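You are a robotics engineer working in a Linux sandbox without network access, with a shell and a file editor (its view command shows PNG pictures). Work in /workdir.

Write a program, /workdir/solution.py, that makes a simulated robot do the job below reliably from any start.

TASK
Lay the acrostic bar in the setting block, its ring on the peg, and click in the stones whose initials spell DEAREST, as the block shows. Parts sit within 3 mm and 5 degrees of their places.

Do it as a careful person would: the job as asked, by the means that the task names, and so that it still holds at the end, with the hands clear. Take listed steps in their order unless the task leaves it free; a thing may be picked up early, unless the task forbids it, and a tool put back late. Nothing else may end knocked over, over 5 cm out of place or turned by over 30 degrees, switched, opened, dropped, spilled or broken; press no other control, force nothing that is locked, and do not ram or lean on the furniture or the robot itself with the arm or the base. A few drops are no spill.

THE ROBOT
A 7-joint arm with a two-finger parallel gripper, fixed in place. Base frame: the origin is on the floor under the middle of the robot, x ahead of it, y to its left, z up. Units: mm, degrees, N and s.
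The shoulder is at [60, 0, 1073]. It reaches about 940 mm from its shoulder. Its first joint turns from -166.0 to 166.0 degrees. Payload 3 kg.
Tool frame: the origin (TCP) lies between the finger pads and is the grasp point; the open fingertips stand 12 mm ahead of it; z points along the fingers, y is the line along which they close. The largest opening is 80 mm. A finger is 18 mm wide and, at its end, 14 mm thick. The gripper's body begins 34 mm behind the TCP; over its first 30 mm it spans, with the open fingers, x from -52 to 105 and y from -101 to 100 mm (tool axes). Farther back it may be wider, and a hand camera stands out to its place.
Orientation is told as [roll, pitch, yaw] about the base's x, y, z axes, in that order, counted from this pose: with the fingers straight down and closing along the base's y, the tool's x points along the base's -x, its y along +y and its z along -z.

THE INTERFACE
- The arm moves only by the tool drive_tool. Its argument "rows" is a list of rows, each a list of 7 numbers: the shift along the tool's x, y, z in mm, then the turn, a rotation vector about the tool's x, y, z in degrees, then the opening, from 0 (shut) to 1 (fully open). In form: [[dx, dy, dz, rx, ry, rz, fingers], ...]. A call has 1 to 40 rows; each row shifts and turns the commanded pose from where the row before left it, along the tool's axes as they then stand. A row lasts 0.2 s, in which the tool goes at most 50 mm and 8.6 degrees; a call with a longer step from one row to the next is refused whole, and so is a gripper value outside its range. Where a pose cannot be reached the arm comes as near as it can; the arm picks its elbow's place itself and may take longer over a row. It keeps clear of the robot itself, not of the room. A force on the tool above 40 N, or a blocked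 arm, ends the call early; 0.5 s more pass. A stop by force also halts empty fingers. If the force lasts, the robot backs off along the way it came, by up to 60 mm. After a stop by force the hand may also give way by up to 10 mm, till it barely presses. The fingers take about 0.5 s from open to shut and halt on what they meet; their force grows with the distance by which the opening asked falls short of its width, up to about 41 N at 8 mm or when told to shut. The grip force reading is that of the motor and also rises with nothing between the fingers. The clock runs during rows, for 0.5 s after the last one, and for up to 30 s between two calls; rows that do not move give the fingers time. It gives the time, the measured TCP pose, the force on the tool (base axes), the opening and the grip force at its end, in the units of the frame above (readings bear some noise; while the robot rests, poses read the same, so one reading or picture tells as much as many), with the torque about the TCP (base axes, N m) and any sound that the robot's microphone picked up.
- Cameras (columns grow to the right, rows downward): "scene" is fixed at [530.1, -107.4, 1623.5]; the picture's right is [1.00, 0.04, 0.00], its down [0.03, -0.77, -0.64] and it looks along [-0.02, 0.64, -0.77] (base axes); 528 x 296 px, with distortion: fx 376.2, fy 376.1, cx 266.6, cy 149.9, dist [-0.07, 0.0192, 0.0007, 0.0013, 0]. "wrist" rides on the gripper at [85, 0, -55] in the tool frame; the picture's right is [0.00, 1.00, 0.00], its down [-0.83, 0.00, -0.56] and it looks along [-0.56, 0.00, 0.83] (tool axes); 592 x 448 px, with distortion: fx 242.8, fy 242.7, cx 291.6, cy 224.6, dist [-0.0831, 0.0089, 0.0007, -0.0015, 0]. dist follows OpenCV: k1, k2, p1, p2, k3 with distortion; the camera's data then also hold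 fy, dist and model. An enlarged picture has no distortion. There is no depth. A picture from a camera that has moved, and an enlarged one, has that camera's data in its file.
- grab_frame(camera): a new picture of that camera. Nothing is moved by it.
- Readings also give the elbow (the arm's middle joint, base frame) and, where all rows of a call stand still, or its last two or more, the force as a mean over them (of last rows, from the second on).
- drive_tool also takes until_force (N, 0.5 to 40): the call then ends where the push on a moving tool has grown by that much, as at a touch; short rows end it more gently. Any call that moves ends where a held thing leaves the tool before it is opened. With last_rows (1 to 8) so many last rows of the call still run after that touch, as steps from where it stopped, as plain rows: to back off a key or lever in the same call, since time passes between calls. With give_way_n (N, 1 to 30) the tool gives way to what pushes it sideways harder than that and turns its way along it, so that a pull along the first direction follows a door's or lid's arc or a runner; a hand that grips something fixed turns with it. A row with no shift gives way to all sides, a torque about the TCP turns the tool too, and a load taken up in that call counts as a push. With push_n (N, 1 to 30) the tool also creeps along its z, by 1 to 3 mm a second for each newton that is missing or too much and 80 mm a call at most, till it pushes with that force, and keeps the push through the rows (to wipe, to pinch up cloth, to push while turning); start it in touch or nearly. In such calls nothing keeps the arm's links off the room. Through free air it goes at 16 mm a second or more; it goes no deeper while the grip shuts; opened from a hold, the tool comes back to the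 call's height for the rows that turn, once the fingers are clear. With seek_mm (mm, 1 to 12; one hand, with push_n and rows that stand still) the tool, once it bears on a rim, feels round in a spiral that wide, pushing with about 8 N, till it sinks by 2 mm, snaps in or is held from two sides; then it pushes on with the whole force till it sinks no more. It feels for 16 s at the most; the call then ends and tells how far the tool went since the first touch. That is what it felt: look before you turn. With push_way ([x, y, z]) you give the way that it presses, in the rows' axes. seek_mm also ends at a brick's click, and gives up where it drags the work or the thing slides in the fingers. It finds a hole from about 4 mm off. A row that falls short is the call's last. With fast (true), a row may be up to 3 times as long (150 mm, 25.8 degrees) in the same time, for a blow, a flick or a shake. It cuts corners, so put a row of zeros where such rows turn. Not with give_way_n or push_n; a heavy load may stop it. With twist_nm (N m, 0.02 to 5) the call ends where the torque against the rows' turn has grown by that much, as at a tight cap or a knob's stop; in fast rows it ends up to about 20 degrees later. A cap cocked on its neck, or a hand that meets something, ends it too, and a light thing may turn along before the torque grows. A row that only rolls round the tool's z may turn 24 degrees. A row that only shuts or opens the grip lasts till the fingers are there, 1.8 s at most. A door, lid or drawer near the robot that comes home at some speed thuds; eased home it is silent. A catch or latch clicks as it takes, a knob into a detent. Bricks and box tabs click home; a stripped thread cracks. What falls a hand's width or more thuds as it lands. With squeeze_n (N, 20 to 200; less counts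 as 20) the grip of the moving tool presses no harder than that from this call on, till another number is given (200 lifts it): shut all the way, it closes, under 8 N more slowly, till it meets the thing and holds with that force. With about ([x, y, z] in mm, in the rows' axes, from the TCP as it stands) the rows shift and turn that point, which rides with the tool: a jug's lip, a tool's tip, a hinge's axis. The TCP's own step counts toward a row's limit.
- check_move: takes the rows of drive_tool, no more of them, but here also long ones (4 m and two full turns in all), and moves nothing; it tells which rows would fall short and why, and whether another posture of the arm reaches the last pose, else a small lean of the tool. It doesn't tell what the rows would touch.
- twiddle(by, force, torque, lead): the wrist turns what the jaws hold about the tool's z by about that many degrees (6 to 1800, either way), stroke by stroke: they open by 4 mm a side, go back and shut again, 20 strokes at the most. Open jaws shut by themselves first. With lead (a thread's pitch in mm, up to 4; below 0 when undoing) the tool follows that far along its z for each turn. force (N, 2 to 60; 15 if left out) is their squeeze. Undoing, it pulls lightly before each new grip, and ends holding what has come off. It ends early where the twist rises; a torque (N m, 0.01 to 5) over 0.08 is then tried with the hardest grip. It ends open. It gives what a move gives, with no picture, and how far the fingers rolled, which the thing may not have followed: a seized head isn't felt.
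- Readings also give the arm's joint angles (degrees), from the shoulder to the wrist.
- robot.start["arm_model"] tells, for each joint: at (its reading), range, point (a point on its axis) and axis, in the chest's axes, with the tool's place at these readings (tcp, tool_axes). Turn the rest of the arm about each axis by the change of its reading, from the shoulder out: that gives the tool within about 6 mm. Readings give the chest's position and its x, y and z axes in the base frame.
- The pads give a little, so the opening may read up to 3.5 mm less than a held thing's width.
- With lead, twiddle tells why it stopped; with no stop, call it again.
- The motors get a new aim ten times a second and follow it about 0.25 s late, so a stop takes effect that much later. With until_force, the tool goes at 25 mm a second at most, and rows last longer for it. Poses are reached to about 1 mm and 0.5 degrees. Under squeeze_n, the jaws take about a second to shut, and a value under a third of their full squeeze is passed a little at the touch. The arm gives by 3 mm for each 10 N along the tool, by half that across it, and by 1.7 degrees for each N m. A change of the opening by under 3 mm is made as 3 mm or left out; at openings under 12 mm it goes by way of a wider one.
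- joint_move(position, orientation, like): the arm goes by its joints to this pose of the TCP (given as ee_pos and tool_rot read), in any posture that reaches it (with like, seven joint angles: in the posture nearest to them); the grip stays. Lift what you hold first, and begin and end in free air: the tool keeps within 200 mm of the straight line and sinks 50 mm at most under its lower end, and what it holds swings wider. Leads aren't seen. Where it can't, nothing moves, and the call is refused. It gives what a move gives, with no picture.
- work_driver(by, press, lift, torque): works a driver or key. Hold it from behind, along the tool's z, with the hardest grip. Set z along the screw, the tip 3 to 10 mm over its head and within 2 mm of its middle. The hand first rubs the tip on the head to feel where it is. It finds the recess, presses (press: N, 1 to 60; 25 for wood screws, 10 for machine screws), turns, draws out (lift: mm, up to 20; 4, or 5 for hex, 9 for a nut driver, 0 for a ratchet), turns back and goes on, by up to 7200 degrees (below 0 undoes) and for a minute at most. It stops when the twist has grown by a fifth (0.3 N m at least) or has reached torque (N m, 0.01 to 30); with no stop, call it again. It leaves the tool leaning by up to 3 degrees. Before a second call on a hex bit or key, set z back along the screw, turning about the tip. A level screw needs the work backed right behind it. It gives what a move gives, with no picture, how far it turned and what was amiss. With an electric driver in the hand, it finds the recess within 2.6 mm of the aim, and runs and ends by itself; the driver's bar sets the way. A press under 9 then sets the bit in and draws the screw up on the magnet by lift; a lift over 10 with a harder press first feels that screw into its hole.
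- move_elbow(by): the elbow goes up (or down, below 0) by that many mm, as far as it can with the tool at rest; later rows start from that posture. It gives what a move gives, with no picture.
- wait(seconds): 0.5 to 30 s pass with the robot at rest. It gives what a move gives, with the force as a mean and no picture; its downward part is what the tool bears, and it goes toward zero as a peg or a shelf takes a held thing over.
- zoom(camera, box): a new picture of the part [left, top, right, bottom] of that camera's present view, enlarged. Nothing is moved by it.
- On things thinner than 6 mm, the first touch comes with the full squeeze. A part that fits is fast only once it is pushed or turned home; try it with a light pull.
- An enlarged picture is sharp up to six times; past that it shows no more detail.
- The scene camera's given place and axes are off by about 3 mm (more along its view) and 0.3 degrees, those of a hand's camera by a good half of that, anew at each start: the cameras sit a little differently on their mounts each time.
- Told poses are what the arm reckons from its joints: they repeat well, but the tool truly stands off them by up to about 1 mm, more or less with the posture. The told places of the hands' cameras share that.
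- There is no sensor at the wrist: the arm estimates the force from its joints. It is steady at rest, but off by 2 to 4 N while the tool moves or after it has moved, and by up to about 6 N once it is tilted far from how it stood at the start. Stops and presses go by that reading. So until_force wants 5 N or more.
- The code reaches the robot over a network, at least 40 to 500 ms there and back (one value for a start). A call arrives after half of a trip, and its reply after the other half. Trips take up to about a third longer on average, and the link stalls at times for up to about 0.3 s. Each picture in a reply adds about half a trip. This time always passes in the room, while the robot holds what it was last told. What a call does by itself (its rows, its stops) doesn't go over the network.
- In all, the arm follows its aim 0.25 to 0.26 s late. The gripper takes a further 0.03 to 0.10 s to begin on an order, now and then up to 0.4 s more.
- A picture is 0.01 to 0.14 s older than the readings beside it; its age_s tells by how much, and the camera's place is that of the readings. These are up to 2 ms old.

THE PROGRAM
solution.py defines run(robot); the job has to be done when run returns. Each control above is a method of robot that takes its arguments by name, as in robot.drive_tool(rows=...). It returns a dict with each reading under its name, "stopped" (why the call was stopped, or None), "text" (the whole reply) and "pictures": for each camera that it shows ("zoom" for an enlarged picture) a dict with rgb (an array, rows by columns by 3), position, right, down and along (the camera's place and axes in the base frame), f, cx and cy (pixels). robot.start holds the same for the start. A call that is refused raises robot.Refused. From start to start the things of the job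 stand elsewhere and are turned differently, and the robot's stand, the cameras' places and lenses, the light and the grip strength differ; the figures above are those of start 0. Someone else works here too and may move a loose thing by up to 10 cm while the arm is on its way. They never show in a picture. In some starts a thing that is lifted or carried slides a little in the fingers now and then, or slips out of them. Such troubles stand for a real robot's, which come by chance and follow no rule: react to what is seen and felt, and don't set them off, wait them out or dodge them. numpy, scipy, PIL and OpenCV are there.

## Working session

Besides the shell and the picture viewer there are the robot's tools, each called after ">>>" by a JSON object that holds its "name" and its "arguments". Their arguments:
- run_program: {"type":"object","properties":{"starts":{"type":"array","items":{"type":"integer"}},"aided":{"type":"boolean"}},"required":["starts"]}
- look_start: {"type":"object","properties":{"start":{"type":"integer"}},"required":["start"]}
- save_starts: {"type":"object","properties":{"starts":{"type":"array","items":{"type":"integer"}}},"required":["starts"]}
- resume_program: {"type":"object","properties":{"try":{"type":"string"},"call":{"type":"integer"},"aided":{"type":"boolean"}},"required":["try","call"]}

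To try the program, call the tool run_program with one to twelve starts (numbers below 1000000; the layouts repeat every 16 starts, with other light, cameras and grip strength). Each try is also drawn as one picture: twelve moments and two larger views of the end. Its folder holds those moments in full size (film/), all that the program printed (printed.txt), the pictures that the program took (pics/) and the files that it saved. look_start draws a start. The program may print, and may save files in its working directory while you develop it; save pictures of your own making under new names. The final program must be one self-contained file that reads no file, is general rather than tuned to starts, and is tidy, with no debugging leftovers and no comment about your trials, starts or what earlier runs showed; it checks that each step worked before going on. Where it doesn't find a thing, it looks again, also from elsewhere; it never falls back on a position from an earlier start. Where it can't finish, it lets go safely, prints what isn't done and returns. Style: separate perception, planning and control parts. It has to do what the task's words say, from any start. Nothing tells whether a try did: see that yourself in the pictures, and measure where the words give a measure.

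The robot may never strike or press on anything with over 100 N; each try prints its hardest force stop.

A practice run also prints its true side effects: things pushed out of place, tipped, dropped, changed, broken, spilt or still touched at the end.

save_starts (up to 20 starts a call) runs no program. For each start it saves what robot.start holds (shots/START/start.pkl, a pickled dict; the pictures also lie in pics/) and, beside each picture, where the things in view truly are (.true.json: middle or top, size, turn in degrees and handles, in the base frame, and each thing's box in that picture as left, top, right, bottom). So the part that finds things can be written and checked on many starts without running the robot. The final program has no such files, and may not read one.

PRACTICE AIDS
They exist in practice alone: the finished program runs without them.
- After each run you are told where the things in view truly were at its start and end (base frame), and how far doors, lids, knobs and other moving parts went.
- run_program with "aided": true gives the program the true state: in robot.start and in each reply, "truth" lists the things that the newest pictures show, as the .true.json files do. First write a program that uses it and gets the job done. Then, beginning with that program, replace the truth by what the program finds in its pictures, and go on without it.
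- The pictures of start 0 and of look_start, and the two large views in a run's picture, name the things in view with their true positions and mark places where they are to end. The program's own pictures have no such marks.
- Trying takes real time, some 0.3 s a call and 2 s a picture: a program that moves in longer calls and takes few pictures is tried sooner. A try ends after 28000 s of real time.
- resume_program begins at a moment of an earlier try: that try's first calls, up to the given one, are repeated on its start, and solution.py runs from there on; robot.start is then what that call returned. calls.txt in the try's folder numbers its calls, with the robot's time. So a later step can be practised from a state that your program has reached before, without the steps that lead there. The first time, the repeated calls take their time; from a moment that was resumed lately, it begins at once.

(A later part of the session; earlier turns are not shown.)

View /workdir/tmp/scenes0.png

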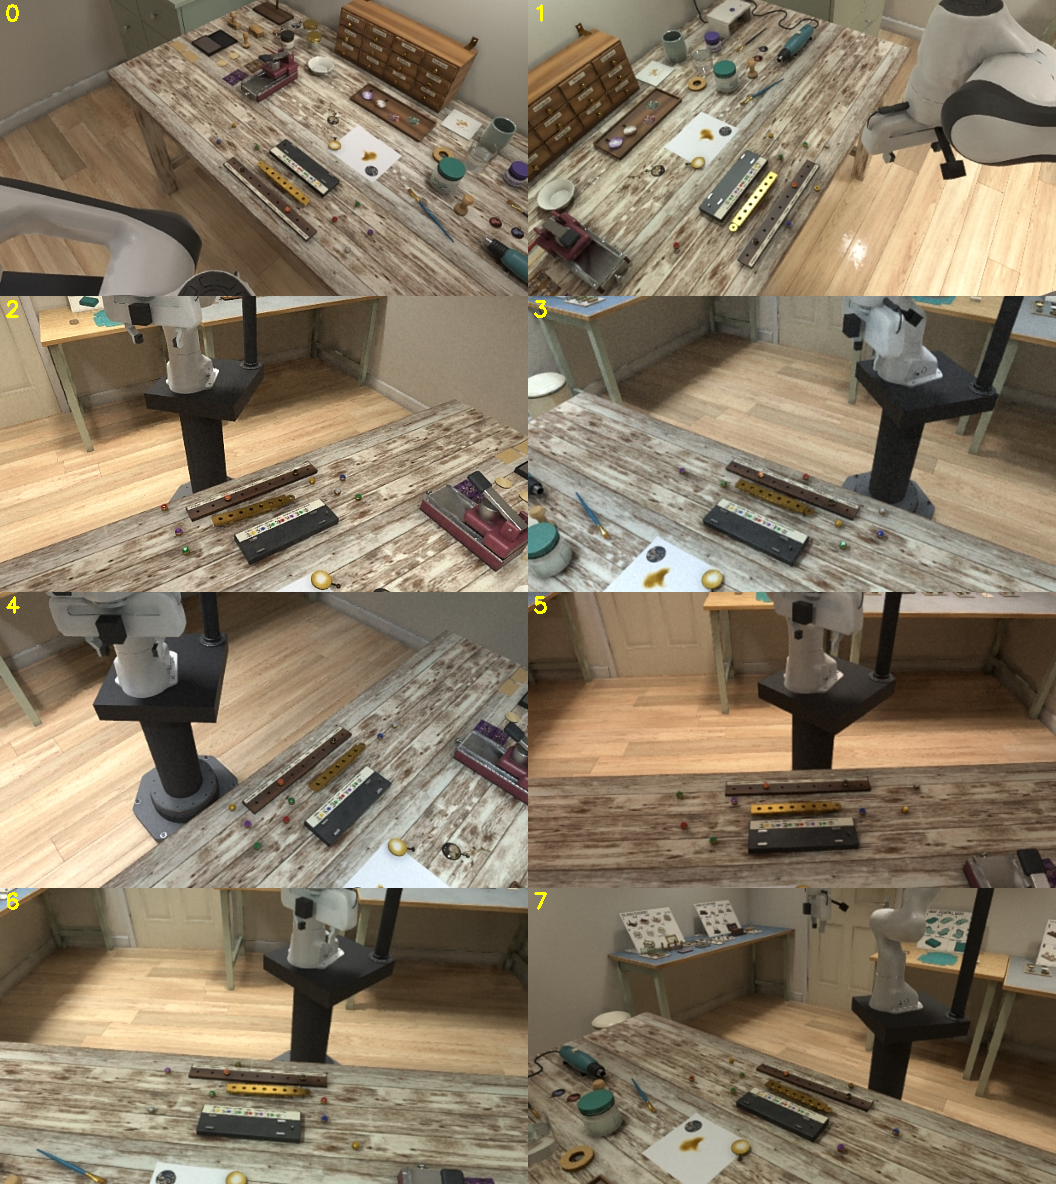

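View /workdir/tmp/scenes1.png

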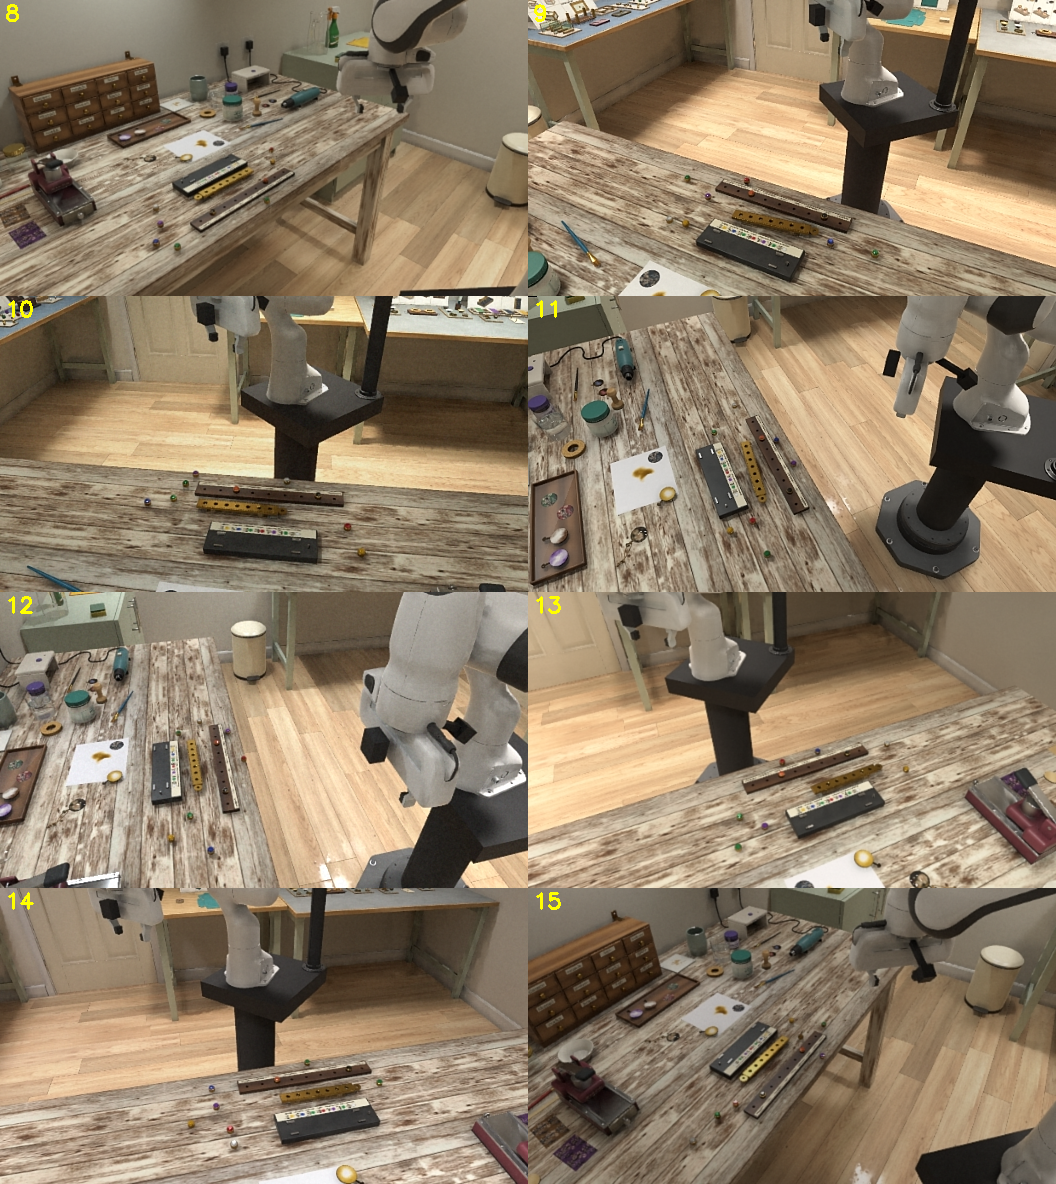

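```bash
cd /workdir; mkdir -p dev; cat > dev/base.py <<'EOF'
import numpy as np, cv2, pickle, json, math
from scipy.spatial.transform import Rotation as Rot
R0=np.diag([-1.,1.,-1.])
def rot_of(rpy): return Rot.from_euler('xyz',rpy,degrees=True).as_matrix()@R0
def rpy_of(R): return Rot.from_matrix(R@R0.T).as_euler('xyz',degrees=True)
def Rz(a): return Rot.from_euler('z',a,degrees=True).as_matrix()
def Ry(a): return Rot.from_euler('y',a,degrees=True).as_matrix()
def Rx(a): return Rot.from_euler('x',a,degrees=True).as_matrix()
class Arm:
    def __init__(s,robot):
        s.r=robot; s.last=robot.start; s.p=np.array(s.last['ee_pos'],float); s.R=rot_of(s.last['tool_rot']); s.open=min(1,s.last['width']/80); s.log=[]
    def note(s,r):
        s.last=r; s.p=np.array(r['ee_pos'],float); s.R=rot_of(r['tool_rot']); return r
    def rows(s,p,R,step=45,turn=8,op=None):
        op=s.open if op is None else op
        rv=Rot.from_matrix(s.R.T@R).as_rotvec(degrees=True)
        d=np.array(p)-s.p
        n=int(max(1,math.ceil(np.linalg.norm(d)/step),math.ceil(np.linalg.norm(rv)/turn)))
        rows=[];Rc=s.R.copy();dR=Rot.from_rotvec(rv/n,degrees=True).as_matrix()
        for i in range(n):
            rows.append([float(v) for v in (*(Rc.T@d/n),*(rv/n),op)]); Rc=Rc@dR
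        return rows
    def go(s,p,R=None,step=45,op=None,**k):
        R=s.R if R is None else R
        if op is not None: s.open=op
        rows=s.rows(p,R,step)
        for i in range(0,len(rows),40):
            r=s.note(s.r.drive_tool(rows=rows[i:i+40],**k))
        print('go',np.round(p,1),np.round(rpy_of(R),1),'->',r['ee_pos'],r['tool_rot'],r['stopped'],'w',r['width'],'F',r['wrist_force'],'t',r['t'])
        return r
    def keep(s,name,r):
        s.log.append((name,r)); pickle.dump(s.log,open('log.pkl','wb'))
CAMP=np.array([85.,0,-55])
CAMA=np.array([-0.5618,0,0.8273])
def cam_pose(target,dist,yaw,tilt):
    """tool pose so the camera looks at target; tilt=0 tool vertical, 34 camera vertical"""
    R=Rz(yaw)@Ry(tilt)@R0
    c=np.array(target)-dist*(R@CAMA)
    return c-R@CAMP,R
EOF
cat > solution.py <<'EOF'
import sys; sys.path.insert(0,'/workdir/dev')
exec(open('/workdir/dev/base.py').read())
def run(robot):
    a=Arm(robot)
    T={t['name']:t for t in robot.start['truth']}
    print(robot.start['truth'])
    blk=T['setting block']; c=np.array(blk['centre']); yaw=blk['yaw']+90
    bar=np.array(T['acrostic bar']['centre'])
    for name,tg,d,tilt in [('over',bar,330,34),('blk',c,170,34),('blk0',c,200,0),('bar',bar,170,34),('bar0',bar,200,0),('stand',np.array(T['stone stand']['centre']),200,20)]:
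        p,R=cam_pose(tg,d,yaw,tilt)
        r=a.go(p,R); print(r['text']); print(list(r.keys()), list(r['pictures'].keys()))
        a.keep(name,r)
        r=robot.grab_frame(camera='wrist'); a.keep(name+'f',r)
        if name=='over': print(r['text'])
        for box in ([100,150,300,300],[292,150,492,300]):
            r=robot.zoom(camera='wrist',box=box); a.keep(name+'z',r)
        if name=='over': print(r['text'], {k:(v if k!='rgb' else v.shape) for k,v in r['pictures']['zoom'].items()})
EOF
```

```text
(no output)
```

>>> {"name": "run_program", "arguments": {"starts": [15], "aided": true}}

```text
start 15: the program ran to its end; ended at 18 s after 24 calls; force stops 0; side effects: none; picture: runs/003_start15/film.png
truly, at the start (base frame, mm): acrostic bar middle [497.0, 503.0, 774.0], turned -47.0 degrees; sapphire stone middle [562.0, 390.0, 768.0], turned -89.0 degrees; emerald stone middle [343.0, 637.0, 769.0], turned 171.0 degrees; ruby stone middle [367.0, 593.0, 769.0], turned -50.0 degrees; topaz stone middle [636.0, 401.0, 769.0], turned 66.0 degrees; diamond stone middle [286.0, 694.0, 769.0], turned -39.0 degrees; emerald stone middle [598.0, 313.0, 769.0], turned 159.0 degrees; amethyst stone middle [474.0, 352.0, 769.0], turned 45.0 degrees; coral stone middle [502.0, 400.0, 774.0], turned -45.0 degrees; stone stand middle [447.0, 448.0, 765.0], turned -45.0 degrees; jet stone middle [375.0, 528.0, 774.0], turned -45.0 degrees; bar rest middle [503.0, 496.0, 765.0], turned -47.0 degrees; setting block middle [548.0, 548.0, 773.0], turned -45.0 degrees
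truly, at the end (base frame, mm): acrostic bar middle [497.0, 503.0, 774.0], turned -47.0 degrees; sapphire stone middle [562.0, 390.0, 768.0], turned -89.0 degrees; emerald stone middle [343.0, 637.0, 769.0], turned 171.0 degrees; ruby stone middle [367.0, 593.0, 769.0], turned -50.0 degrees; topaz stone middle [636.0, 401.0, 769.0], turned 66.0 degrees; diamond stone middle [286.0, 694.0, 769.0], turned -39.0 degrees; emerald stone middle [598.0, 313.0, 769.0], turned 159.0 degrees; amethyst stone middle [474.0, 352.0, 769.0], turned 45.0 degrees; stone stand middle [447.0, 448.0, 765.0], turned -45.0 degrees; coral stone middle [502.0, 400.0, 774.0], turned -45.0 degrees; bar rest middle [503.0, 496.0, 765.0], turned -47.0 degrees; jet stone middle [375.0, 528.0, 774.0], turned -45.0 degrees; setting block middle [548.0, 548.0, 773.0], turned -45.0 degrees; ochre-inked charm middle [646.0, 642.0, 764.0], turned -6.0 degrees; navy backing disc middle [744.0, 546.0, 760.0], turned -45.0 degrees; ink-stained scrap paper middle [733.0, 614.0, 760.0], its own corners [[623.0, 621.0, 760.0], [740.0, 504.0, 763.0], [844.0, 606.0, 760.0], [727.0, 724.0, 763.0]], 100% lying open
'elbow', "joints allow a turn about the tool's z of", 'chest position', 'chest axes', 'truth', 'pictures'] []
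go [524.7 530.7 850.9] [ 0. 34. 45.] -> [523.8, 528.8, 855.9] [0.2, 26.8, 45.0] None w 79.9 F [0.2, 1.7, 1.0] t 11.1
t: 11.1
ee_pos: [523.8, 528.8, 855.9]
tool_rot: [0.2, 26.8, 45.0]
wrist_force: [0.2, 1.7, 1.0]
moment: [-0.02, 0.24, 0.05]
width: 79.9
grasp_force: 0.0
joint angles: [45.9, 70.5, 6.6, 34.9, -4.0, 101.5, 4.7]
elbow: [280.1, 240.1, 1101.0]
out of reach, approached as far as the arm can: row 5 (row 5: the arm is stretched; short by 7.0 mm and 7.0 degrees)
joints allow a turn about the tool's z of: [120.0, -220.0]
chest position: [-0.0, -0.1, 1073.1]
chest axes: [[1.0, 0.0, 0.0], [0.0, 1.0, 0.0], [0.0, 0.0, 1.0]]
['stopped', 'text', 't', 'ee_pos', 'tool_rot', 'wrist_force', 'moment', 'width', 'grasp_force', 'joint angles', 'elbow', 'out of reach, approached as far as the arm can', "joints allow a turn about the tool's z of", 'chest position', 'chest axes', 'truth', 'pictures'] []
go [477.7 483.7 884.5] [ 0.  0. 45.] -> [477.1, 484.2, 885.3] [0.1, -0.2, 45.0] None w 79.9 F [0.0, 1.0, 0.8] t 14.1
t: 14.1
ee_pos: [477.1, 484.2, 885.3]
tool_rot: [0.1, -0.2, 45.0]
wrist_force: [0.0, 1.0, 0.8]
moment: [-0.01, -0.13, -0.06]
width: 79.9
grasp_force: 0.1
joint angles: [46.2, 28.7, 3.2, 107.2, -2.1, 43.9, 5.5]
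elbow: [211.9, 165.0, 1311.0]
joints allow a turn about the tool's z of: [150.0, -240.0]
chest position: [-0.0, -0.1, 1073.1]
chest axes: [[1.0, 0.0, 0.0], [0.0, 1.0, 0.0], [0.0, 0.0, 1.0]]
['stopped', 'text', 't', 'ee_pos', 'tool_rot', 'wrist_force', 'moment', 'width', 'grasp_force', 'joint angles', 'elbow', "joints allow a turn about the tool's z of", 'chest position', 'chest axes', 'truth', 'pictures'] []
go [455.5 456.5 878.2] [ 0. 20. 45.] -> [455.4, 456.0, 879.1] [-0.2, 20.1, 45.1] None w 79.9 F [-0.4, 1.4, 0.2] t 16.7
t: 16.7
ee_pos: [455.4, 456.0, 879.1]
tool_rot: [-0.2, 20.1, 45.1]
wrist_force: [-0.4, 1.4, 0.2]
moment: [-0.08, 0.02, 0.23]
width: 79.9
grasp_force: 0.0
joint angles: [45.6, 34.2, 3.7, 96.1, -1.0, 69.9, 4.4]
elbow: [227.9, 179.1, 1287.9]
joints allow a turn about the tool's z of: [140.0, -240.0]
chest position: [-0.0, -0.2, 1073.1]
chest axes: [[1.0, 0.0, 0.0], [0.0, 1.0, 0.0001], [0.0, -0.0001, 1.0]]
['stopped', 'text', 't', 'ee_pos', 'tool_rot', 'wrist_force', 'moment', 'width', 'grasp_force', 'joint angles', 'elbow', "joints allow a turn about the tool's z of", 'chest position', 'chest axes', 'truth', 'pictures'] []
```

```bash
cd /workdir; ls -R runs/003_start15 | head -80; cat runs/003_start15/calls.txt; head -c 6000 runs/003_start15/printed.txt
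```

```text
runs/003_start15:
calls.txt
film
film.png
log.pkl
pics
printed.txt
solution.py

runs/003_start15/film:
00_0s.png
01_0s.png
02_5s.png
03_5s.png
04_5s.png
05_11s.png
06_11s.png
07_17s.png
08_17s.png
09_17s.png
10_18s.png
11_18s.png

runs/003_start15/pics:
000_scene.json
000_scene.png
000_wrist.json
000_wrist.png
002_wrist.json
002_wrist.png
003_zoom.json
003_zoom.png
004_zoom.json
004_zoom.png
006_wrist.json
006_wrist.png
008_zoom.json
008_zoom.png
009_zoom.json
009_zoom.png
011_wrist.json
011_wrist.png
012_zoom.json
012_zoom.png
013_zoom.json
013_zoom.png
016_wrist.json
016_wrist.png
017_zoom.json
017_zoom.png
018_zoom.json
018_zoom.png
020_wrist.json
020_wrist.png
021_zoom.json
021_zoom.png
022_zoom.json
022_zoom.png
025_wrist.json
025_wrist.png
026_zoom.json
026_zoom.png
027_zoom.json
027_zoom.png
1 2.8 s drive_tool
2 3.1 s grab_frame
3 3.5 s zoom
4 3.8 s zoom
5 4.9 s drive_tool
6 5.1 s grab_frame
7 5.6 s zoom
8 5.9 s zoom
9 8.0 s drive_tool
10 8.3 s grab_frame
11 8.7 s zoom
12 9.1 s zoom
13 11.1 s drive_tool
14 11.4 s grab_frame
15 11.8 s zoom
16 12.1 s zoom
17 14.1 s drive_tool
18 14.3 s grab_frame
19 14.7 s zoom
20 15.1 s zoom
21 16.7 s drive_tool
22 16.9 s grab_frame
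23 17.3 s zoom
24 17.7 s zoom
[{'name': 'acrostic bar', 'centre': [497.0, 503.0, 774.0], 'size': [190.0, 24.0, 6.0], 'yaw': -47.0, 'tilt': 0, 'foot_top_z': [771.0, 777.0]}, {'name': 'sapphire stone', 'centre': [562.0, 390.0, 768.0], 'size': [15.0, 15.0, 17.0], 'yaw': -89.0, 'tilt': 132, 'foot_top_z': [755.0, 782.0]}, {'name': 'emerald stone', 'centre': [343.0, 637.0, 769.0], 'size': [15.0, 15.0, 17.0], 'yaw': 171.0, 'tilt': 0, 'foot_top_z': [760.0, 777.0]}, {'name': 'ruby stone', 'centre': [367.0, 593.0, 769.0], 'size': [15.0, 15.0, 17.0], 'yaw': -50.0, 'tilt': 0, 'foot_top_z': [760.0, 777.0]}, {'name': 'topaz stone', 'centre': [636.0, 401.0, 769.0], 'size': [15.0, 15.0, 17.0], 'yaw': 66.0, 'tilt': 0, 'foot_top_z': [760.0, 777.0]}, {'name': 'diamond stone', 'centre': [286.0, 694.0, 769.0], 'size': [15.0, 15.0, 17.0], 'yaw': -39.0, 'tilt': 0, 'foot_top_z': [760.0, 777.0]}, {'name': 'emerald stone', 'centre': [598.0, 313.0, 769.0], 'size': [15.0, 15.0, 17.0], 'yaw': 159.0, 'tilt': 0, 'foot_top_z': [760.0, 777.0]}, {'name': 'amethyst stone', 'centre': [474.0, 352.0, 769.0], 'size': [15.0, 15.0, 17.0], 'yaw': 45.0, 'tilt': 0, 'foot_top_z': [760.0, 777.0]}, {'name': 'coral stone', 'centre': [502.0, 400.0, 774.0], 'size': [15.0, 15.0, 17.0], 'yaw': -45.0, 'tilt': 0, 'foot_top_z': [765.0, 782.0]}, {'name': 'stone stand', 'centre': [447.0, 448.0, 765.0], 'size': [328.0, 40.0, 10.0], 'yaw': -45.0, 'tilt': 0, 'foot_top_z': [760.0, 770.0]}, {'name': 'jet stone', 'centre': [375.0, 528.0, 774.0], 'size': [15.0, 15.0, 17.0], 'yaw': -45.0, 'tilt': 0, 'foot_top_z': [765.0, 782.0]}, {'name': 'bar rest', 'centre': [503.0, 496.0, 765.0], 'size': [130.0, 24.0, 11.0], 'yaw': -47.0, 'tilt': 0, 'foot_top_z': [760.0, 771.0]}, {'name': 'setting block', 'centre': [548.0, 548.0, 773.0], 'size': [212.0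, 70.0, 27.0], 'yaw': -45.0, 'tilt': 0, 'foot_top_z': [760.0, 787.0]}]
go [ 524.3  530.3 1010.9] [ 0. 34. 45.] -> [509.3, 497.7, 1015.1] [-1.3, 30.4, 39.5] None w 79.9 F [0.8, 1.4, 0.9] t 2.8
t: 2.8
ee_pos: [509.3, 497.7, 1015.1]
tool_rot: [-1.3, 30.4, 39.5]
wrist_force: [0.8, 1.4, 0.9]
moment: [-0.01, 0.23, 0.31]
width: 79.9
grasp_force: 0.1
joint angles: [44.3, 58.3, 7.7, 34.0, -2.8, 118.1, 9.6]
elbow: [275.8, 225.9, 1170.0]
out of reach, approached as far as the arm can: row 8 (row 8: the arm is stretched; short by 36.0 mm and 6.0 degrees)
joints allow a turn about the tool's z of: [110.0, -220.0]
chest position: [-0.0, -0.1, 1073.1]
chest axes: [[1.0, 0.0, 0.0], [0.0, 1.0, 0.0], [0.0, 0.0, 1.0]]
['stopped', 'text', 't', 'ee_pos', 'tool_rot', 'wrist_force', 'moment', 'width', 'grasp_force', 'joint angles', 'elbow', 'out of reach, approached as far as the arm can', "joints allow a turn about the tool's z of", 'chest position', 'chest axes', 'truth', 'pictures'] []
taken
2.75 times; it has an f, cx and cy of its own {'position': array([ 473.1,  469.8, 1106.4]), 'right': array([-0.6445,  0.7644, -0.0199]), 'down': array([0.7619, 0.6441, 0.0684]), 'along': array([ 0.0652,  0.0289, -0.9974]), 'f': 666.7, 'cx': -1.2, 'cy': 224.6, 'age_s': 0.03, 'rgb': (450, 592, 3)}
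go [575.7 575.7 849.9] [ 0. 34. 45.] -> [511.2, 498.9, 1010.5] [-1.4, 30.5, 39.5] None w 79.9 F [-0.5, 2.7, -0.9] t 4.9
t: 4.9
ee_pos: [511.2, 498.9, 1010.5]
tool_rot: [-1.4, 30.5, 39.5]
wrist_force: [-0.5, 2.7, -0.9]
moment: [-0.17, 0.22, 0.25]
width: 79.9
grasp_force: 0.1
joint angles: [45.3, 62.1, 5.9, 27.6, -1.8, 120.8, 9.1]
elbow: [277.8, 232.0, 1148.0]
out of reach, approached as far as the arm can: row 1 (row 1: the arm is stretched; short by 34.0 mm and 1.0 degrees)
joints allow a turn about the tool's z of: [110.0, -220.0]
chest position: [0.1, 0.0, 1073.1]
chest axes: [[1.0, 0.0, -0.0001], [0.0, 1.0, -0.0001], [0.0001, 0.0001, 1.0]]
['stopped', 'text', 't', 'ee_pos', 'tool_rot', 'wrist_force', 'moment', 'width', 'grasp_force', 'joint angles', 'elbow', 'out of reach, approached as far as the arm can', "joints allow a turn about the tool's z of", 'chest position', 'chest axes', 'truth', 'pictures'] []
go [528.7 528.7 883.5] [ 0.  0. 45.] -> [528.4, 528.0, 884.8] [-0.1, 0.5, 45.0] None w 79.9 F [-0.7, 0.7, 2.3] t 8.0
t: 8.0
ee_pos: [528.4, 528.0, 884.8]
tool_rot: [-0.1, 0.5, 45.0]
wrist_force: [-0.7, 0.7, 2.3]
moment: [-0.13, -0.09, -0.03]
width: 79.9
grasp_force: 0.1
joint angles: [42.9, 40.1, 6.9, 87.9, -5.6, 52.8, 6.5]
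elbow: [248.0, 188.2, 1262.0]
joints allow a turn about the tool's z of: [140.0, -240.0]
chest position: [-0.1, -0.2, 1073.1]
chest axes: [[1.0, 0.0, 0.0001], [0.0, 1.0, 0.0001], [-0.0001, -0.0001, 1.0]]
['stopped', 'text', 't', 'ee_pos', 'tool_rot', 'wrist_force', 'moment', 'width', 'grasp_force', 'joint angles', 'elbow', "joints allow a turn about the tool's z of", 'chest position', 'chest axes', 'truth', 'pictures'] []
go [524.7 530.7 850.9] [ 0. 34. 45.] -> [523.8, 528.8, 855.9] [0.2, 26.8, 45.0] None w 79.9 F [0.2, 1.7, 1.0] t 11.1
t: 11.1
ee_pos: [523.8, 528.8, 855.9]
tool_rot: [0.2, 26.8, 45.0]
wrist_force: [0.2, 1.7, 1.0]
moment: [-0.02, 0.24, 0.05]
width: 79.9
grasp_force: 0.0
joint angles: [45.9, 70.5, 6.6, 34.9, -4.0, 101.5, 4.7]
elbow: [280.1, 240.1, 1101.0]
out of reach, approached as far as the arm can: row 5 (row 5: the arm is stretched; short by 7.0 mm and 7.0 degrees)
joints allow a turn about the tool's z of: [120.0, -220.0]
chest position: [-0.0, -0.1, 1073.1]
chest axes: [[1.0, 0.0, 0.0], [0.0, 1.0, 0.0], [0.0, 0.0, 1.0]]
['stopped', 'text', 't', 'ee_pos', 'tool_rot', 'wrist_force', 'moment', 'width', 'grasp_force', 'joint angles', 'elbow', 'out of reach, approached as far as the arm can', "joints allow a turn about the tool's z of", 'chest position', 'chest axes', 'truth', 'pictures'] []
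go [477.7 483.7 884.5] [ 0.  0. 45.] -> [477.1, 484.2, 885.3] [0.1, -0.2, 45.0] None w 79.9 F [0.0, 1.0, 0.8] t 14.1
t: 14.1
ee_pos: [477.1, 484.2, 885.3]
tool_rot: [0.1, -0.2, 45.0]
wrist_force: [0.0, 1.0, 0.8]
moment: [-0.01, -0.13, -0.06]
width: 79.9
grasp_force: 0.1
joint angles: [46.2, 28.7, 3.2, 107.2, -2.1, 43.9, 5.5]
elbow: [211.9, 165.0, 1311.0]
joint
```

View /workdir/runs/003_start15/pics/002_wrist.png

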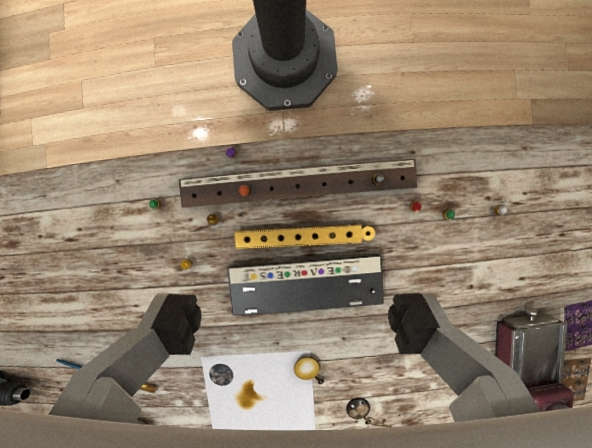

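View /workdir/runs/003_start15/pics/011_wrist.png

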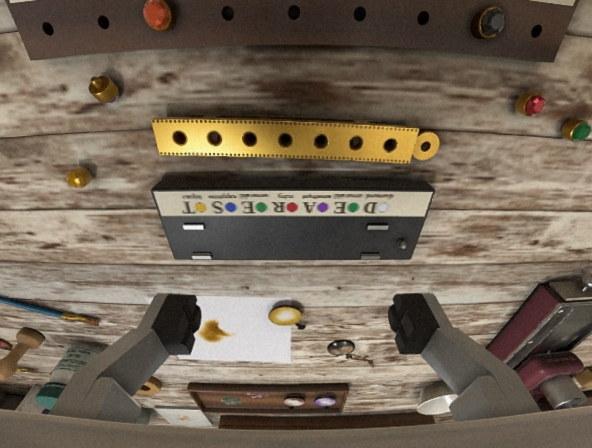

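```bash
cd /workdir; cat > dev/mont.py <<'EOF'
import sys,cv2,numpy as np
def mont(ims,cols,out,scale=1.0):
    ims=[cv2.imread(i) if isinstance(i,str) else i for i in ims]
    ims=[cv2.resize(i,None,fx=scale,fy=scale,interpolation=cv2.INTER_AREA if scale<1 else cv2.INTER_CUBIC) if scale!=1 else i for i in ims]
    h=max(i.shape[0] for i in ims); w=max(i.shape[1] for i in ims)
    rows=(len(ims)+cols-1)//cols
    M=np.zeros((rows*h,cols*w,3),np.uint8)
    for k,i in enumerate(ims):
        if i.ndim==2: i=np.dstack([i]*3)
        M[k//cols*h:k//cols*h+i.shape[0],k%cols*w:k%cols*w+i.shape[1]]=i
    cv2.imwrite(out,M)
if __name__=='__main__':
    mont(sys.argv[4:],int(sys.argv[2]),sys.argv[1],float(sys.argv[3]))
EOF
P=runs/003_start15/pics; python3 dev/mont.py tmp/m.png 2 1 $P/012_zoom.png $P/013_zoom.png $P/017_zoom.png $P/018_zoom.png $P/026_zoom.png $P/027_zoom.png
```

```text
(no output)
```

View /workdir/tmp/m.png

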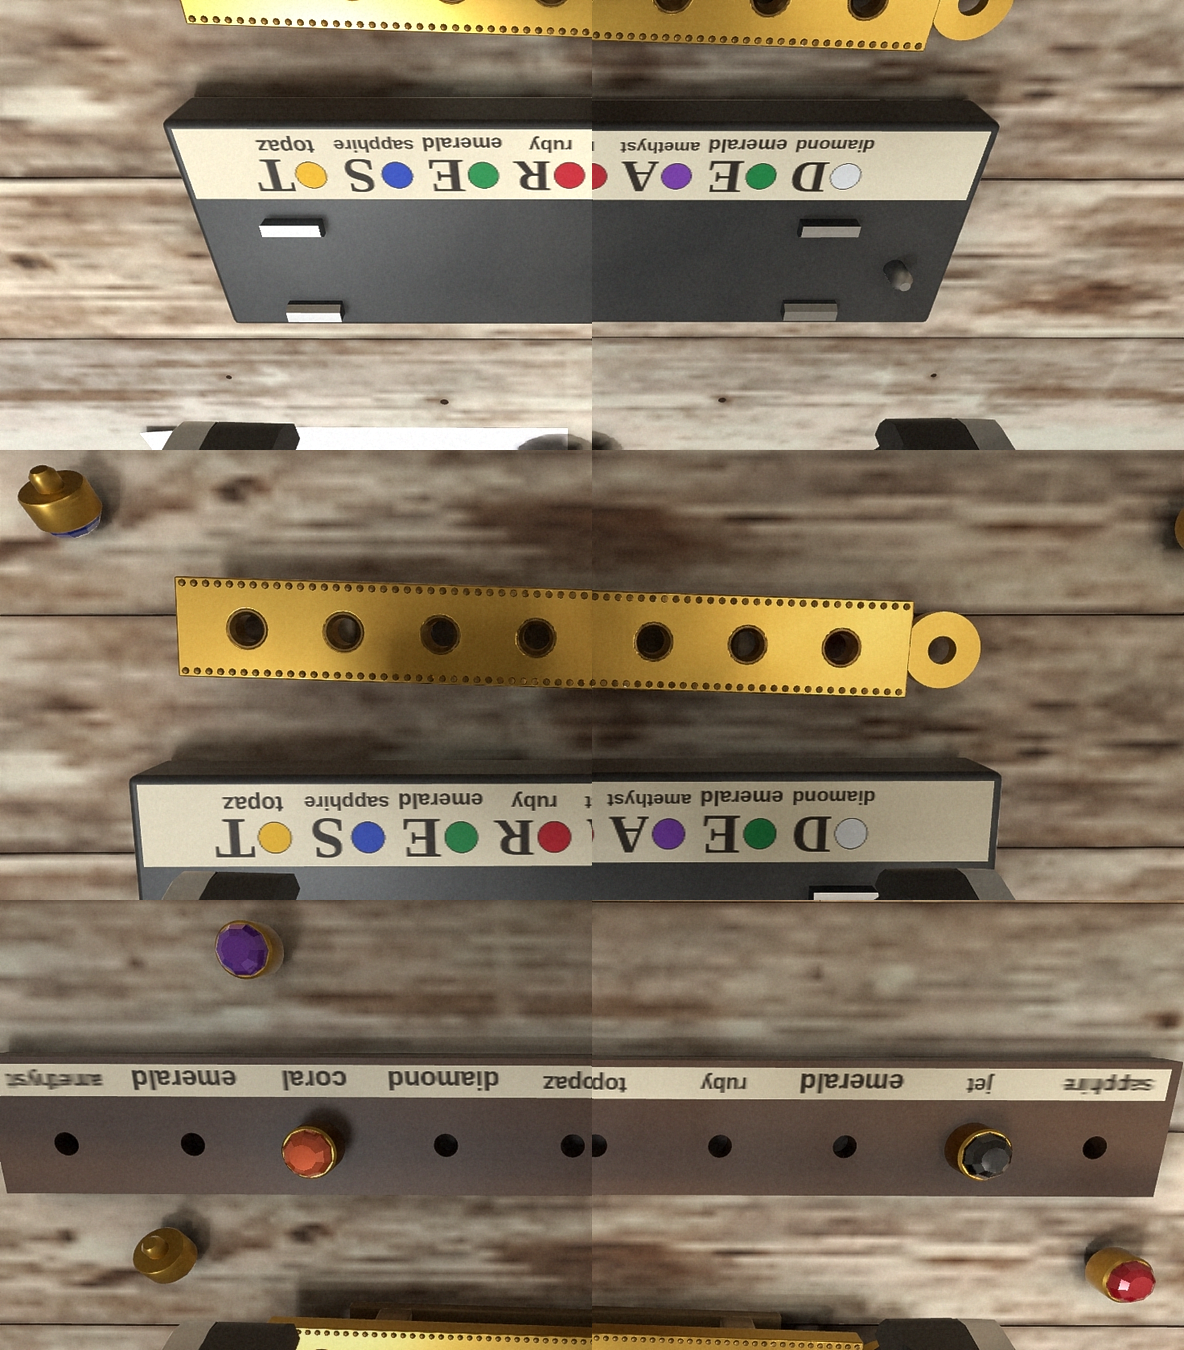

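>>> {"name": "save_starts", "arguments": {"starts": [16,17,22,31,38,47,54,63,28,44,1000,1001,1002,1003,1004,1005,1006,1007,999999,500006]}}

```text
shots/16: start.pkl, pics/000_scene.true.json, pics/000_wrist.true.json
shots/17: start.pkl, pics/000_scene.true.json, pics/000_wrist.true.json
shots/22: start.pkl, pics/000_scene.true.json, pics/000_wrist.true.json
shots/31: start.pkl, pics/000_scene.true.json, pics/000_wrist.true.json
shots/38: start.pkl, pics/000_scene.true.json, pics/000_wrist.true.json
shots/47: start.pkl, pics/000_scene.true.json, pics/000_wrist.true.json
shots/54: start.pkl, pics/000_scene.true.json, pics/000_wrist.true.json
shots/63: start.pkl, pics/000_scene.true.json, pics/000_wrist.true.json
shots/28: start.pkl, pics/000_scene.true.json, pics/000_wrist.true.json
shots/44: start.pkl, pics/000_scene.true.json, pics/000_wrist.true.json
shots/1000: start.pkl, pics/000_scene.true.json, pics/000_wrist.true.json
shots/1001: start.pkl, pics/000_scene.true.json, pics/000_wrist.true.json
shots/1002: start.pkl, pics/000_scene.true.json, pics/000_wrist.true.json
shots/1003: start.pkl, pics/000_scene.true.json, pics/000_wrist.true.json
shots/1004: start.pkl, pics/000_scene.true.json, pics/000_wrist.true.json
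shots/1005: start.pkl, pics/000_scene.true.json, pics/000_wrist.true.json
shots/1006: start.pkl, pics/000_scene.true.json, pics/000_wrist.true.json
shots/1007: start.pkl, pics/000_scene.true.json, pics/000_wrist.true.json
shots/999999: start.pkl, pics/000_scene.true.json, pics/000_wrist.true.json
shots/500006: start.pkl, pics/000_scene.true.json, pics/000_wrist.true.json
```

```bash
cd /workdir; python3 -c "
import json,pickle,glob,os
for s in sorted([int(x) for x in os.listdir('shots')],key=lambda s:(s%16,s)):
    d=pickle.load(open(f'shots/{s}/start.pkl','rb'))
    t=json.load(open(f'shots/{s}/pics/000_scene.true.json'))['things']
    print(s%16,s,d['ee_pos'],d['pictures']['scene']['position'],[(th['centre'][:2],th['yaw']) for th in t[:2]],[(th['name'],th['tilt']) for th in t if th['tilt']])
"
```

```text
0 0 [485.0, -5.3, 1001.5] [ 530.1 -107.4 1623.5] [([558.0, 490.0], -44.0), ([367.0, 632.0], 108.0)] []
0 16 [5.0, 540.8, 1026.6] [ 780.6 -175.4 1429.9] [([558.0, 490.0], -44.0), ([366.0, 633.0], 108.0)] []
1 1 [401.3, 231.3, 1073.1] [  61.4  538.7 1585.1] [([555.0, 511.0], -46.0), ([471.0, 443.0], 79.0)] [('amethyst stone', 180)]
1 17 [360.6, 427.8, 1091.1] [1008.9  -38.9 1327.6] [([555.0, 511.0], -46.0), ([471.0, 443.0], 79.0)] [('amethyst stone', 180)]
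2 2 [505.3, 191.2, 1087.8] [1134.4  603.4 1341.6] [([621.0, 433.0], -51.0), ([464.0, 605.0], -29.0)] []
3 3 [403.3, 388.2, 1041.9] [ 751.  1030.1 1380.6] [([631.0, 475.0], -44.0), ([452.0, 631.0], 165.0)] []
4 4 [387.6, 135.4, 1090.1] [ 906.2  377.5 1455.3] [([377.0, 536.0], -44.0), ([281.0, 647.0], 17.0)] []
5 5 [374.1, 287.2, 1069.1] [ 960.8  755.5 1362.1] [([540.0, 388.0], -44.0), ([453.0, 496.0], -42.0)] []
6 6 [367.6, 316.5, 1046.5] [ 960.9  863.9 1396.1] [([603.0, 434.0], -43.0), ([562.0, 570.0], 104.0)] [('emerald stone', 46)]
6 22 [363.7, 425.7, 1033.6] [ 868.1  955.3 1358.6] [([603.0, 434.0], -43.0), ([562.0, 570.0], 104.0)] [('emerald stone', 46)]
6 38 [239.3, 485.4, 1088.7] [ 969.9  850.4 1443. ] [([603.0, 434.0], -43.0), ([562.0, 570.0], 104.0)] [('emerald stone', 46)]
6 54 [364.1, 425.1, 1015.1] [ 371.8  873.8 1522.7] [([603.0, 434.0], -43.0), ([562.0, 570.0], 104.0)] [('emerald stone', 46)]
6 500006 [475.4, 208.8, 1020.4] [ 890.6  877.5 1437.8] [([603.0, 434.0], -43.0), ([562.0, 570.0], 104.0)] [('emerald stone', 46)]
7 7 [379.4, 27.7, 1078.3] [ 705.7 1197.2 1265.6] [([570.0, 573.0], -47.0), ([391.0, 733.0], 19.0)] [('diamond stone', 180)]
8 8 [433.0, 218.5, 1013.1] [-327.9  489.3 1339.2] [([496.0, 579.0], -46.0), ([280.0, 711.0], 139.0)] []
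8 1000 [381.5, 409.5, 1008.7] [ 240.8  930.6 1599.2] [([496.0, 579.0], -46.0), ([280.0, 711.0], 139.0)] []
9 9 [350.8, 334.3, 1083.3] [ 710.4 1041.3 1366.2] [([550.0, 505.0], -37.0), ([462.0, 593.0], 160.0)] []
9 1001 [212.9, 347.3, 1072.1] [ 915.1  739.6 1515.1] [([550.0, 505.0], -37.0), ([461.0, 594.0], 160.0)] []
10 10 [434.4, 211.7, 1066.0] [ 848.   863.9 1326. ] [([524.0, 381.0], -46.0), ([673.0, 239.0], 25.0)] []
10 1002 [198.4, 379.5, 1079.4] [  79.2  848.8 1413. ] [([525.0, 381.0], -46.0), ([673.0, 239.0], 25.0)] []
11 11 [288.7, 353.4, 1017.8] [ 316.2  910.4 1467.2] [([586.0, 467.0], -51.0), ([571.0, 354.0], 98.0)] []
11 1003 [304.9, 377.5, 1108.8] [ 785.1  840.5 1512.8] [([586.0, 467.0], -51.0), ([571.0, 354.0], 98.0)] []
12 12 [459.7, 227.8, 1040.6] [ 727.3  577.2 1430. ] [([753.0, -154.0], -88.0), ([739.0, 112.0], 48.0)] []
12 28 [358.8, -326.2, 1074.3] [ 262.9  479.1 1351.4] [([753.0, -154.0], -88.0), ([739.0, 112.0], 48.0)] []
12 44 [494.1, -184.0, 1060.9] [ 960.5 -662.  1357.9] [([753.0, -154.0], -88.0), ([739.0, 112.0], 48.0)] []
12 1004 [411.5, 34.2, 1060.9] [1210.2 -198.5 1424.2] [([753.0, -154.0], -88.0), ([739.0, 111.0], 48.0)] []
13 13 [449.4, 137.4, 1068.1] [1005.6  671.5 1404.5] [([418.0, 587.0], -44.0), ([354.0, 490.0], 77.0)] []
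13 1005 [382.6, 298.8, 1030.9] [1000.1  719.1 1392.9] [([418.0, 587.0], -44.0), ([354.0, 490.0], 77.0)] []
14 14 [531.0, 20.9, 1069.5] [1044.4  713.  1349.4] [([482.0, 505.0], -46.0), ([603.0, 285.0], 142.0)] []
14 1006 [397.7, 379.6, 1096.9] [ 799.9  859.1 1429.4] [([482.0, 505.0], -46.0), ([603.0, 285.0], 142.0)] []
15 15 [388.5, 236.7, 1052.2] [-175.9  575.9 1456. ] [([497.0, 503.0], -47.0), ([562.0, 390.0], -89.0)] [('sapphire stone', 132)]
15 31 [521.0, -23.9, 1032.2] [ 650.1  899.  1583.4] [([497.0, 503.0], -47.0), ([562.0, 390.0], -89.0)] [('sapphire stone', 132)]
15 47 [163.3, 497.7, 1009.1] [ 933.   600.8 1459.8] [([497.0, 502.0], -47.0), ([562.0, 390.0], -89.0)] [('sapphire stone', 132)]
15 63 [421.5, 78.3, 1027.6] [-231.3  614.8 1424.2] [([497.0, 502.0], -47.0), ([562.0, 390.0], -89.0)] [('sapphire stone', 132)]
15 1007 [415.7, 165.4, 1058.6] [ 811.4  605.9 1563. ] [([497.0, 503.0], -47.0), ([562.0, 390.0], -89.0)] [('sapphire stone', 132)]
15 999999 [469.6, 75.2, 1061.8] [ 938.9  840.8 1392.2] [([497.0, 503.0], -47.0), ([562.0, 390.0], -89.0)] [('sapphire stone', 132)]
```

```bash
cd /workdir; cat > dev/base.py <<'EOF'
import numpy as np, cv2, pickle, json, math, builtins
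from scipy.spatial.transform import Rotation as Rot
R0=np.diag([-1.,1.,-1.])
_out=open('out.txt','a')
def P(*a): builtins.print(*a,file=_out,flush=True)
def rot_of(rpy): return Rot.from_euler('xyz',rpy,degrees=True).as_matrix()@R0
def rpy_of(R): return Rot.from_matrix(R@R0.T).as_euler('xyz',degrees=True)
def Rz(a): return Rot.from_euler('z',a,degrees=True).as_matrix()
def Ry(a): return Rot.from_euler('y',a,degrees=True).as_matrix()
def RR(yaw,tilt): return Rz(yaw)@Ry(tilt)@R0
def stretch(p,R):
    v=np.array([60,0,1073.])-(np.array(p)-207*R[:,2]); h=v@R[:,2]
    return math.hypot(np.linalg.norm(v-h*R[:,2])-88,h)
class Arm:
    def __init__(s,robot):
        s.r=robot; s.yaw=robot.start['joint angles'][0]-robot.start['joint angles'][6]; s.note(robot.start); s.open=min(1,s.last['width']/80); s.log=[]
    def note(s,r):
        s.last=r; s.p=np.array(r['ee_pos'],float); s.R=rot_of(r['tool_rot']); y=r['tool_rot'][2]; s.yaw+=(y-s.yaw+180)%360-180; s.tilt=r['tool_rot'][1]; return r
    def rows(s,p,yaw,tilt,step=45,turn=8):
        d=np.array(p)-s.p
        n=int(max(1,math.ceil(np.linalg.norm(d)/step),math.ceil((math.hypot(yaw-s.yaw,tilt-s.tilt))/turn)))
        rows=[];Rc=s.R.copy()
        for i in range(1,n+1):
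            Rn=RR(s.yaw+(yaw-s.yaw)*i/n,s.tilt+(tilt-s.tilt)*i/n)
            rows.append([float(v) for v in (*(Rc.T@d/n),*Rot.from_matrix(Rc.T@Rn).as_rotvec(degrees=True),s.open)]); Rc=Rn
        return rows
    def drive(s,rows,**k):
        r=s.note(s.r.drive_tool(rows=rows,**k)); return r
    def show(s,tag=''):
        r=s.last
        extra=[l for l in r['text'].split('\n') if not l.startswith(('t:','ee_pos','tool_rot','wrist_force','moment','width','grasp_force','joint','elbow','chest'))]
        P(tag,'->',r['ee_pos'],r['tool_rot'],r['stopped'],'w',r['width'],r['grasp_force'],'F',r['wrist_force'],'t',r['t'],'q4',r['joint angles'][3],extra)
    def go(s,p,yaw=None,tilt=None,step=45,op=None,**k):
        yaw=s.yaw if yaw is None else yaw; tilt=s.tilt if tilt is None else tilt
        if op is not None: s.open=op
        rows=s.rows(p,yaw,tilt,step)
        y1=s.yaw
        for i in range(0,len(rows),20):
            r=s.drive(rows[i:i+20],**k)
        s.show(f'go {np.round(p,1)} {yaw:.1f} {tilt:.1f} d={stretch(p,RR(yaw,tilt)):.0f}')
        return r
    def keep(s,name,r):
        s.log.append((name,r)); pickle.dump(s.log,open('log.pkl','wb'))
    def zoom_at(s,name,X,half,camera='wrist',base=None):
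        if base is None:
            c=dict(s.r.start['pictures'][camera])
            if camera=='wrist':
                st=s.r.start; R1=rot_of(st['tool_rot']); M=s.R@R1.T
                c['position']=s.p+M@(c['position']-np.array(st['ee_pos']))
                for k in('right','down','along'): c[k]=M@c[k]
        v=np.array(X)-c['position']; z=v@c['along']; u=c['f']*(v@c['right'])/z+c['cx']; w=c['f']*(v@c['down'])/z+c['cy']
        H,W=c['rgb'].shape[:2]
        hw=max(half*c['f']/z,W/12); hh=hw*H/W
        u=np.clip(u,hw,W-hw); w=np.clip(w,hh,H-hh)
        r=s.r.zoom(camera=camera,box=[int(round(x)) for x in (u-hw,w-hh,u+hw,w+hh)]); r['pose']=(s.p.copy(),s.R.copy()); s.keep(name,r); return r
CAMP=np.array([85.,0,-55])
CAMA=np.array([-0.5618,0,0.8273])
def cam_pose(target,dist,yaw,tilt,down=0):
    R=RR(yaw,tilt)
    c=np.array(target)-dist*(R@Ry(-down)@CAMA)
    return c-R@CAMP
EOF
cat > solution.py <<'EOF'
exec(open('/workdir/dev/base.py').read())
def run(robot):
    a=Arm(robot)
    T={t['name']:t for t in robot.start['truth']}
    blk=T['setting block']; c=np.array(blk['centre']); yaw=blk['yaw']+90
    u=Rz(blk['yaw'])[:,0]; v=Rz(blk['yaw'])[:,1]
    bar=np.array(T['acrostic bar']['centre'])
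    a.go([450,450,950],yaw+90,0)
    a.zoom_at('hand',a.p+[0,0,40],110,'scene')
    a.zoom_at('hand',a.p,40,'scene')
    a.go([450,450,950],yaw+150,0)
    a.zoom_at('hand',a.p+[0,0,40],110,'scene')
    a.zoom_at('hand',a.p,40,'scene')
    for d in ([0.5,0,0],[0.5,0,0],[0.5,0,0],[0,0,0],[0,1,0],[0,1,0],[0,-1,0],[0,0,1],[0,0,1],[0,0,-1],[0,0,0]):
        a.drive([[*d,0,0,0,1]]); a.show(str(d))
    for k,(ya,tilt,dist) in enumerate([(180,34,150),(180,0,170),(135,25,160),(90,0,170),(0,0,170)]):
        for nm,tg in (('blk',c+[0,0,7]),('bar',bar)):
            a.go(cam_pose(tg,dist,yaw+ya,tilt),yaw+ya,tilt)
            for s in (-70,0,70):
                a.zoom_at(f'{nm}{k}_{s}',tg+s*u,50)
    s=np.array(T['sapphire stone']['centre'])
    for ya,tilt in ((0,0),(90,0),(180,0),(180,34)):
        a.go(cam_pose(s,140,yaw+ya,tilt),yaw+ya,tilt)
        a.zoom_at('sapph',s,10)
    s=np.array(T['ruby stone']['centre'])
    for ya,tilt,dn in ((180,34,0),(180,0,0),(180,-10,15)):
        a.go(cam_pose(s,150,yaw+ya,tilt,dn),yaw+ya,tilt)
        a.zoom_at('ruby',s,10)
EOF
```

```text
(no output)
```

>>> {"name": "run_program", "arguments": {"starts": [15], "aided": true}}

```text
start 15: the program ran to its end; ended at 65 s after 71 calls; force stops 0; side effects: none; picture: runs/005_start15/film.png
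truly, at the start (base frame, mm): acrostic bar middle [497.0, 503.0, 774.0], turned -47.0 degrees; sapphire stone middle [562.0, 390.0, 768.0], turned -89.0 degrees; emerald stone middle [343.0, 637.0, 769.0], turned 171.0 degrees; ruby stone middle [367.0, 593.0, 769.0], turned -50.0 degrees; topaz stone middle [636.0, 401.0, 769.0], turned 66.0 degrees; diamond stone middle [286.0, 694.0, 769.0], turned -39.0 degrees; emerald stone middle [598.0, 313.0, 769.0], turned 159.0 degrees; amethyst stone middle [474.0, 352.0, 769.0], turned 45.0 degrees; coral stone middle [502.0, 400.0, 774.0], turned -45.0 degrees; stone stand middle [447.0, 448.0, 765.0], turned -45.0 degrees; jet stone middle [375.0, 528.0, 774.0], turned -45.0 degrees; bar rest middle [503.0, 496.0, 765.0], turned -47.0 degrees; setting block middle [548.0, 548.0, 773.0], turned -45.0 degrees
truly, at the end (base frame, mm): acrostic bar middle [497.0, 503.0, 774.0], turned -47.0 degrees; sapphire stone middle [562.0, 390.0, 768.0], turned -89.0 degrees; emerald stone middle [343.0, 637.0, 769.0], turned 171.0 degrees; ruby stone middle [367.0, 593.0, 769.0], turned -50.0 degrees; diamond stone middle [286.0, 694.0, 769.0], turned -39.0 degrees; emerald stone middle [598.0, 313.0, 769.0], turned 159.0 degrees; amethyst stone middle [474.0, 352.0, 769.0], turned 45.0 degrees; jet stone middle [375.0, 528.0, 774.0], turned -45.0 degrees; bar rest middle [503.0, 496.0, 765.0], turned -47.0 degrees; setting block middle [548.0, 548.0, 773.0], turned -45.0 degrees; stone stand middle [447.0, 448.0, 765.0], turned -45.0 degrees; coral stone middle [502.0, 400.0, 774.0], turned -45.0 degrees; punch drawer middle [422.0, 896.0, 770.0], slid to 0.0 (shut 0.0, open 135.0); finished flower charm middle [652.0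, 752.0, 764.0], turned -16.0 degrees; punch lever middle [451.0, 925.0, 870.0], turned to -18.0 degrees (shut -18.0, open 8.0); punch ram middle [456.0, 930.0, 834.0], slid to -17.6 (shut -18.0, open 8.0)
truly, parts that move: punch drawer slides from 0 (shut) to 135 (open) mm: 0 at the start, 0 to 0 on the way, 0 at the end; punch lever turns from -18 (shut) to 8 (open) degrees: -18 at the start, -18 to -18 on the way, -18 at the end; punch ram slides from -18 (shut) to 8 (open) mm: -17.6 at the start, -17.6 to -17.6 on the way, -17.6 at the end
```

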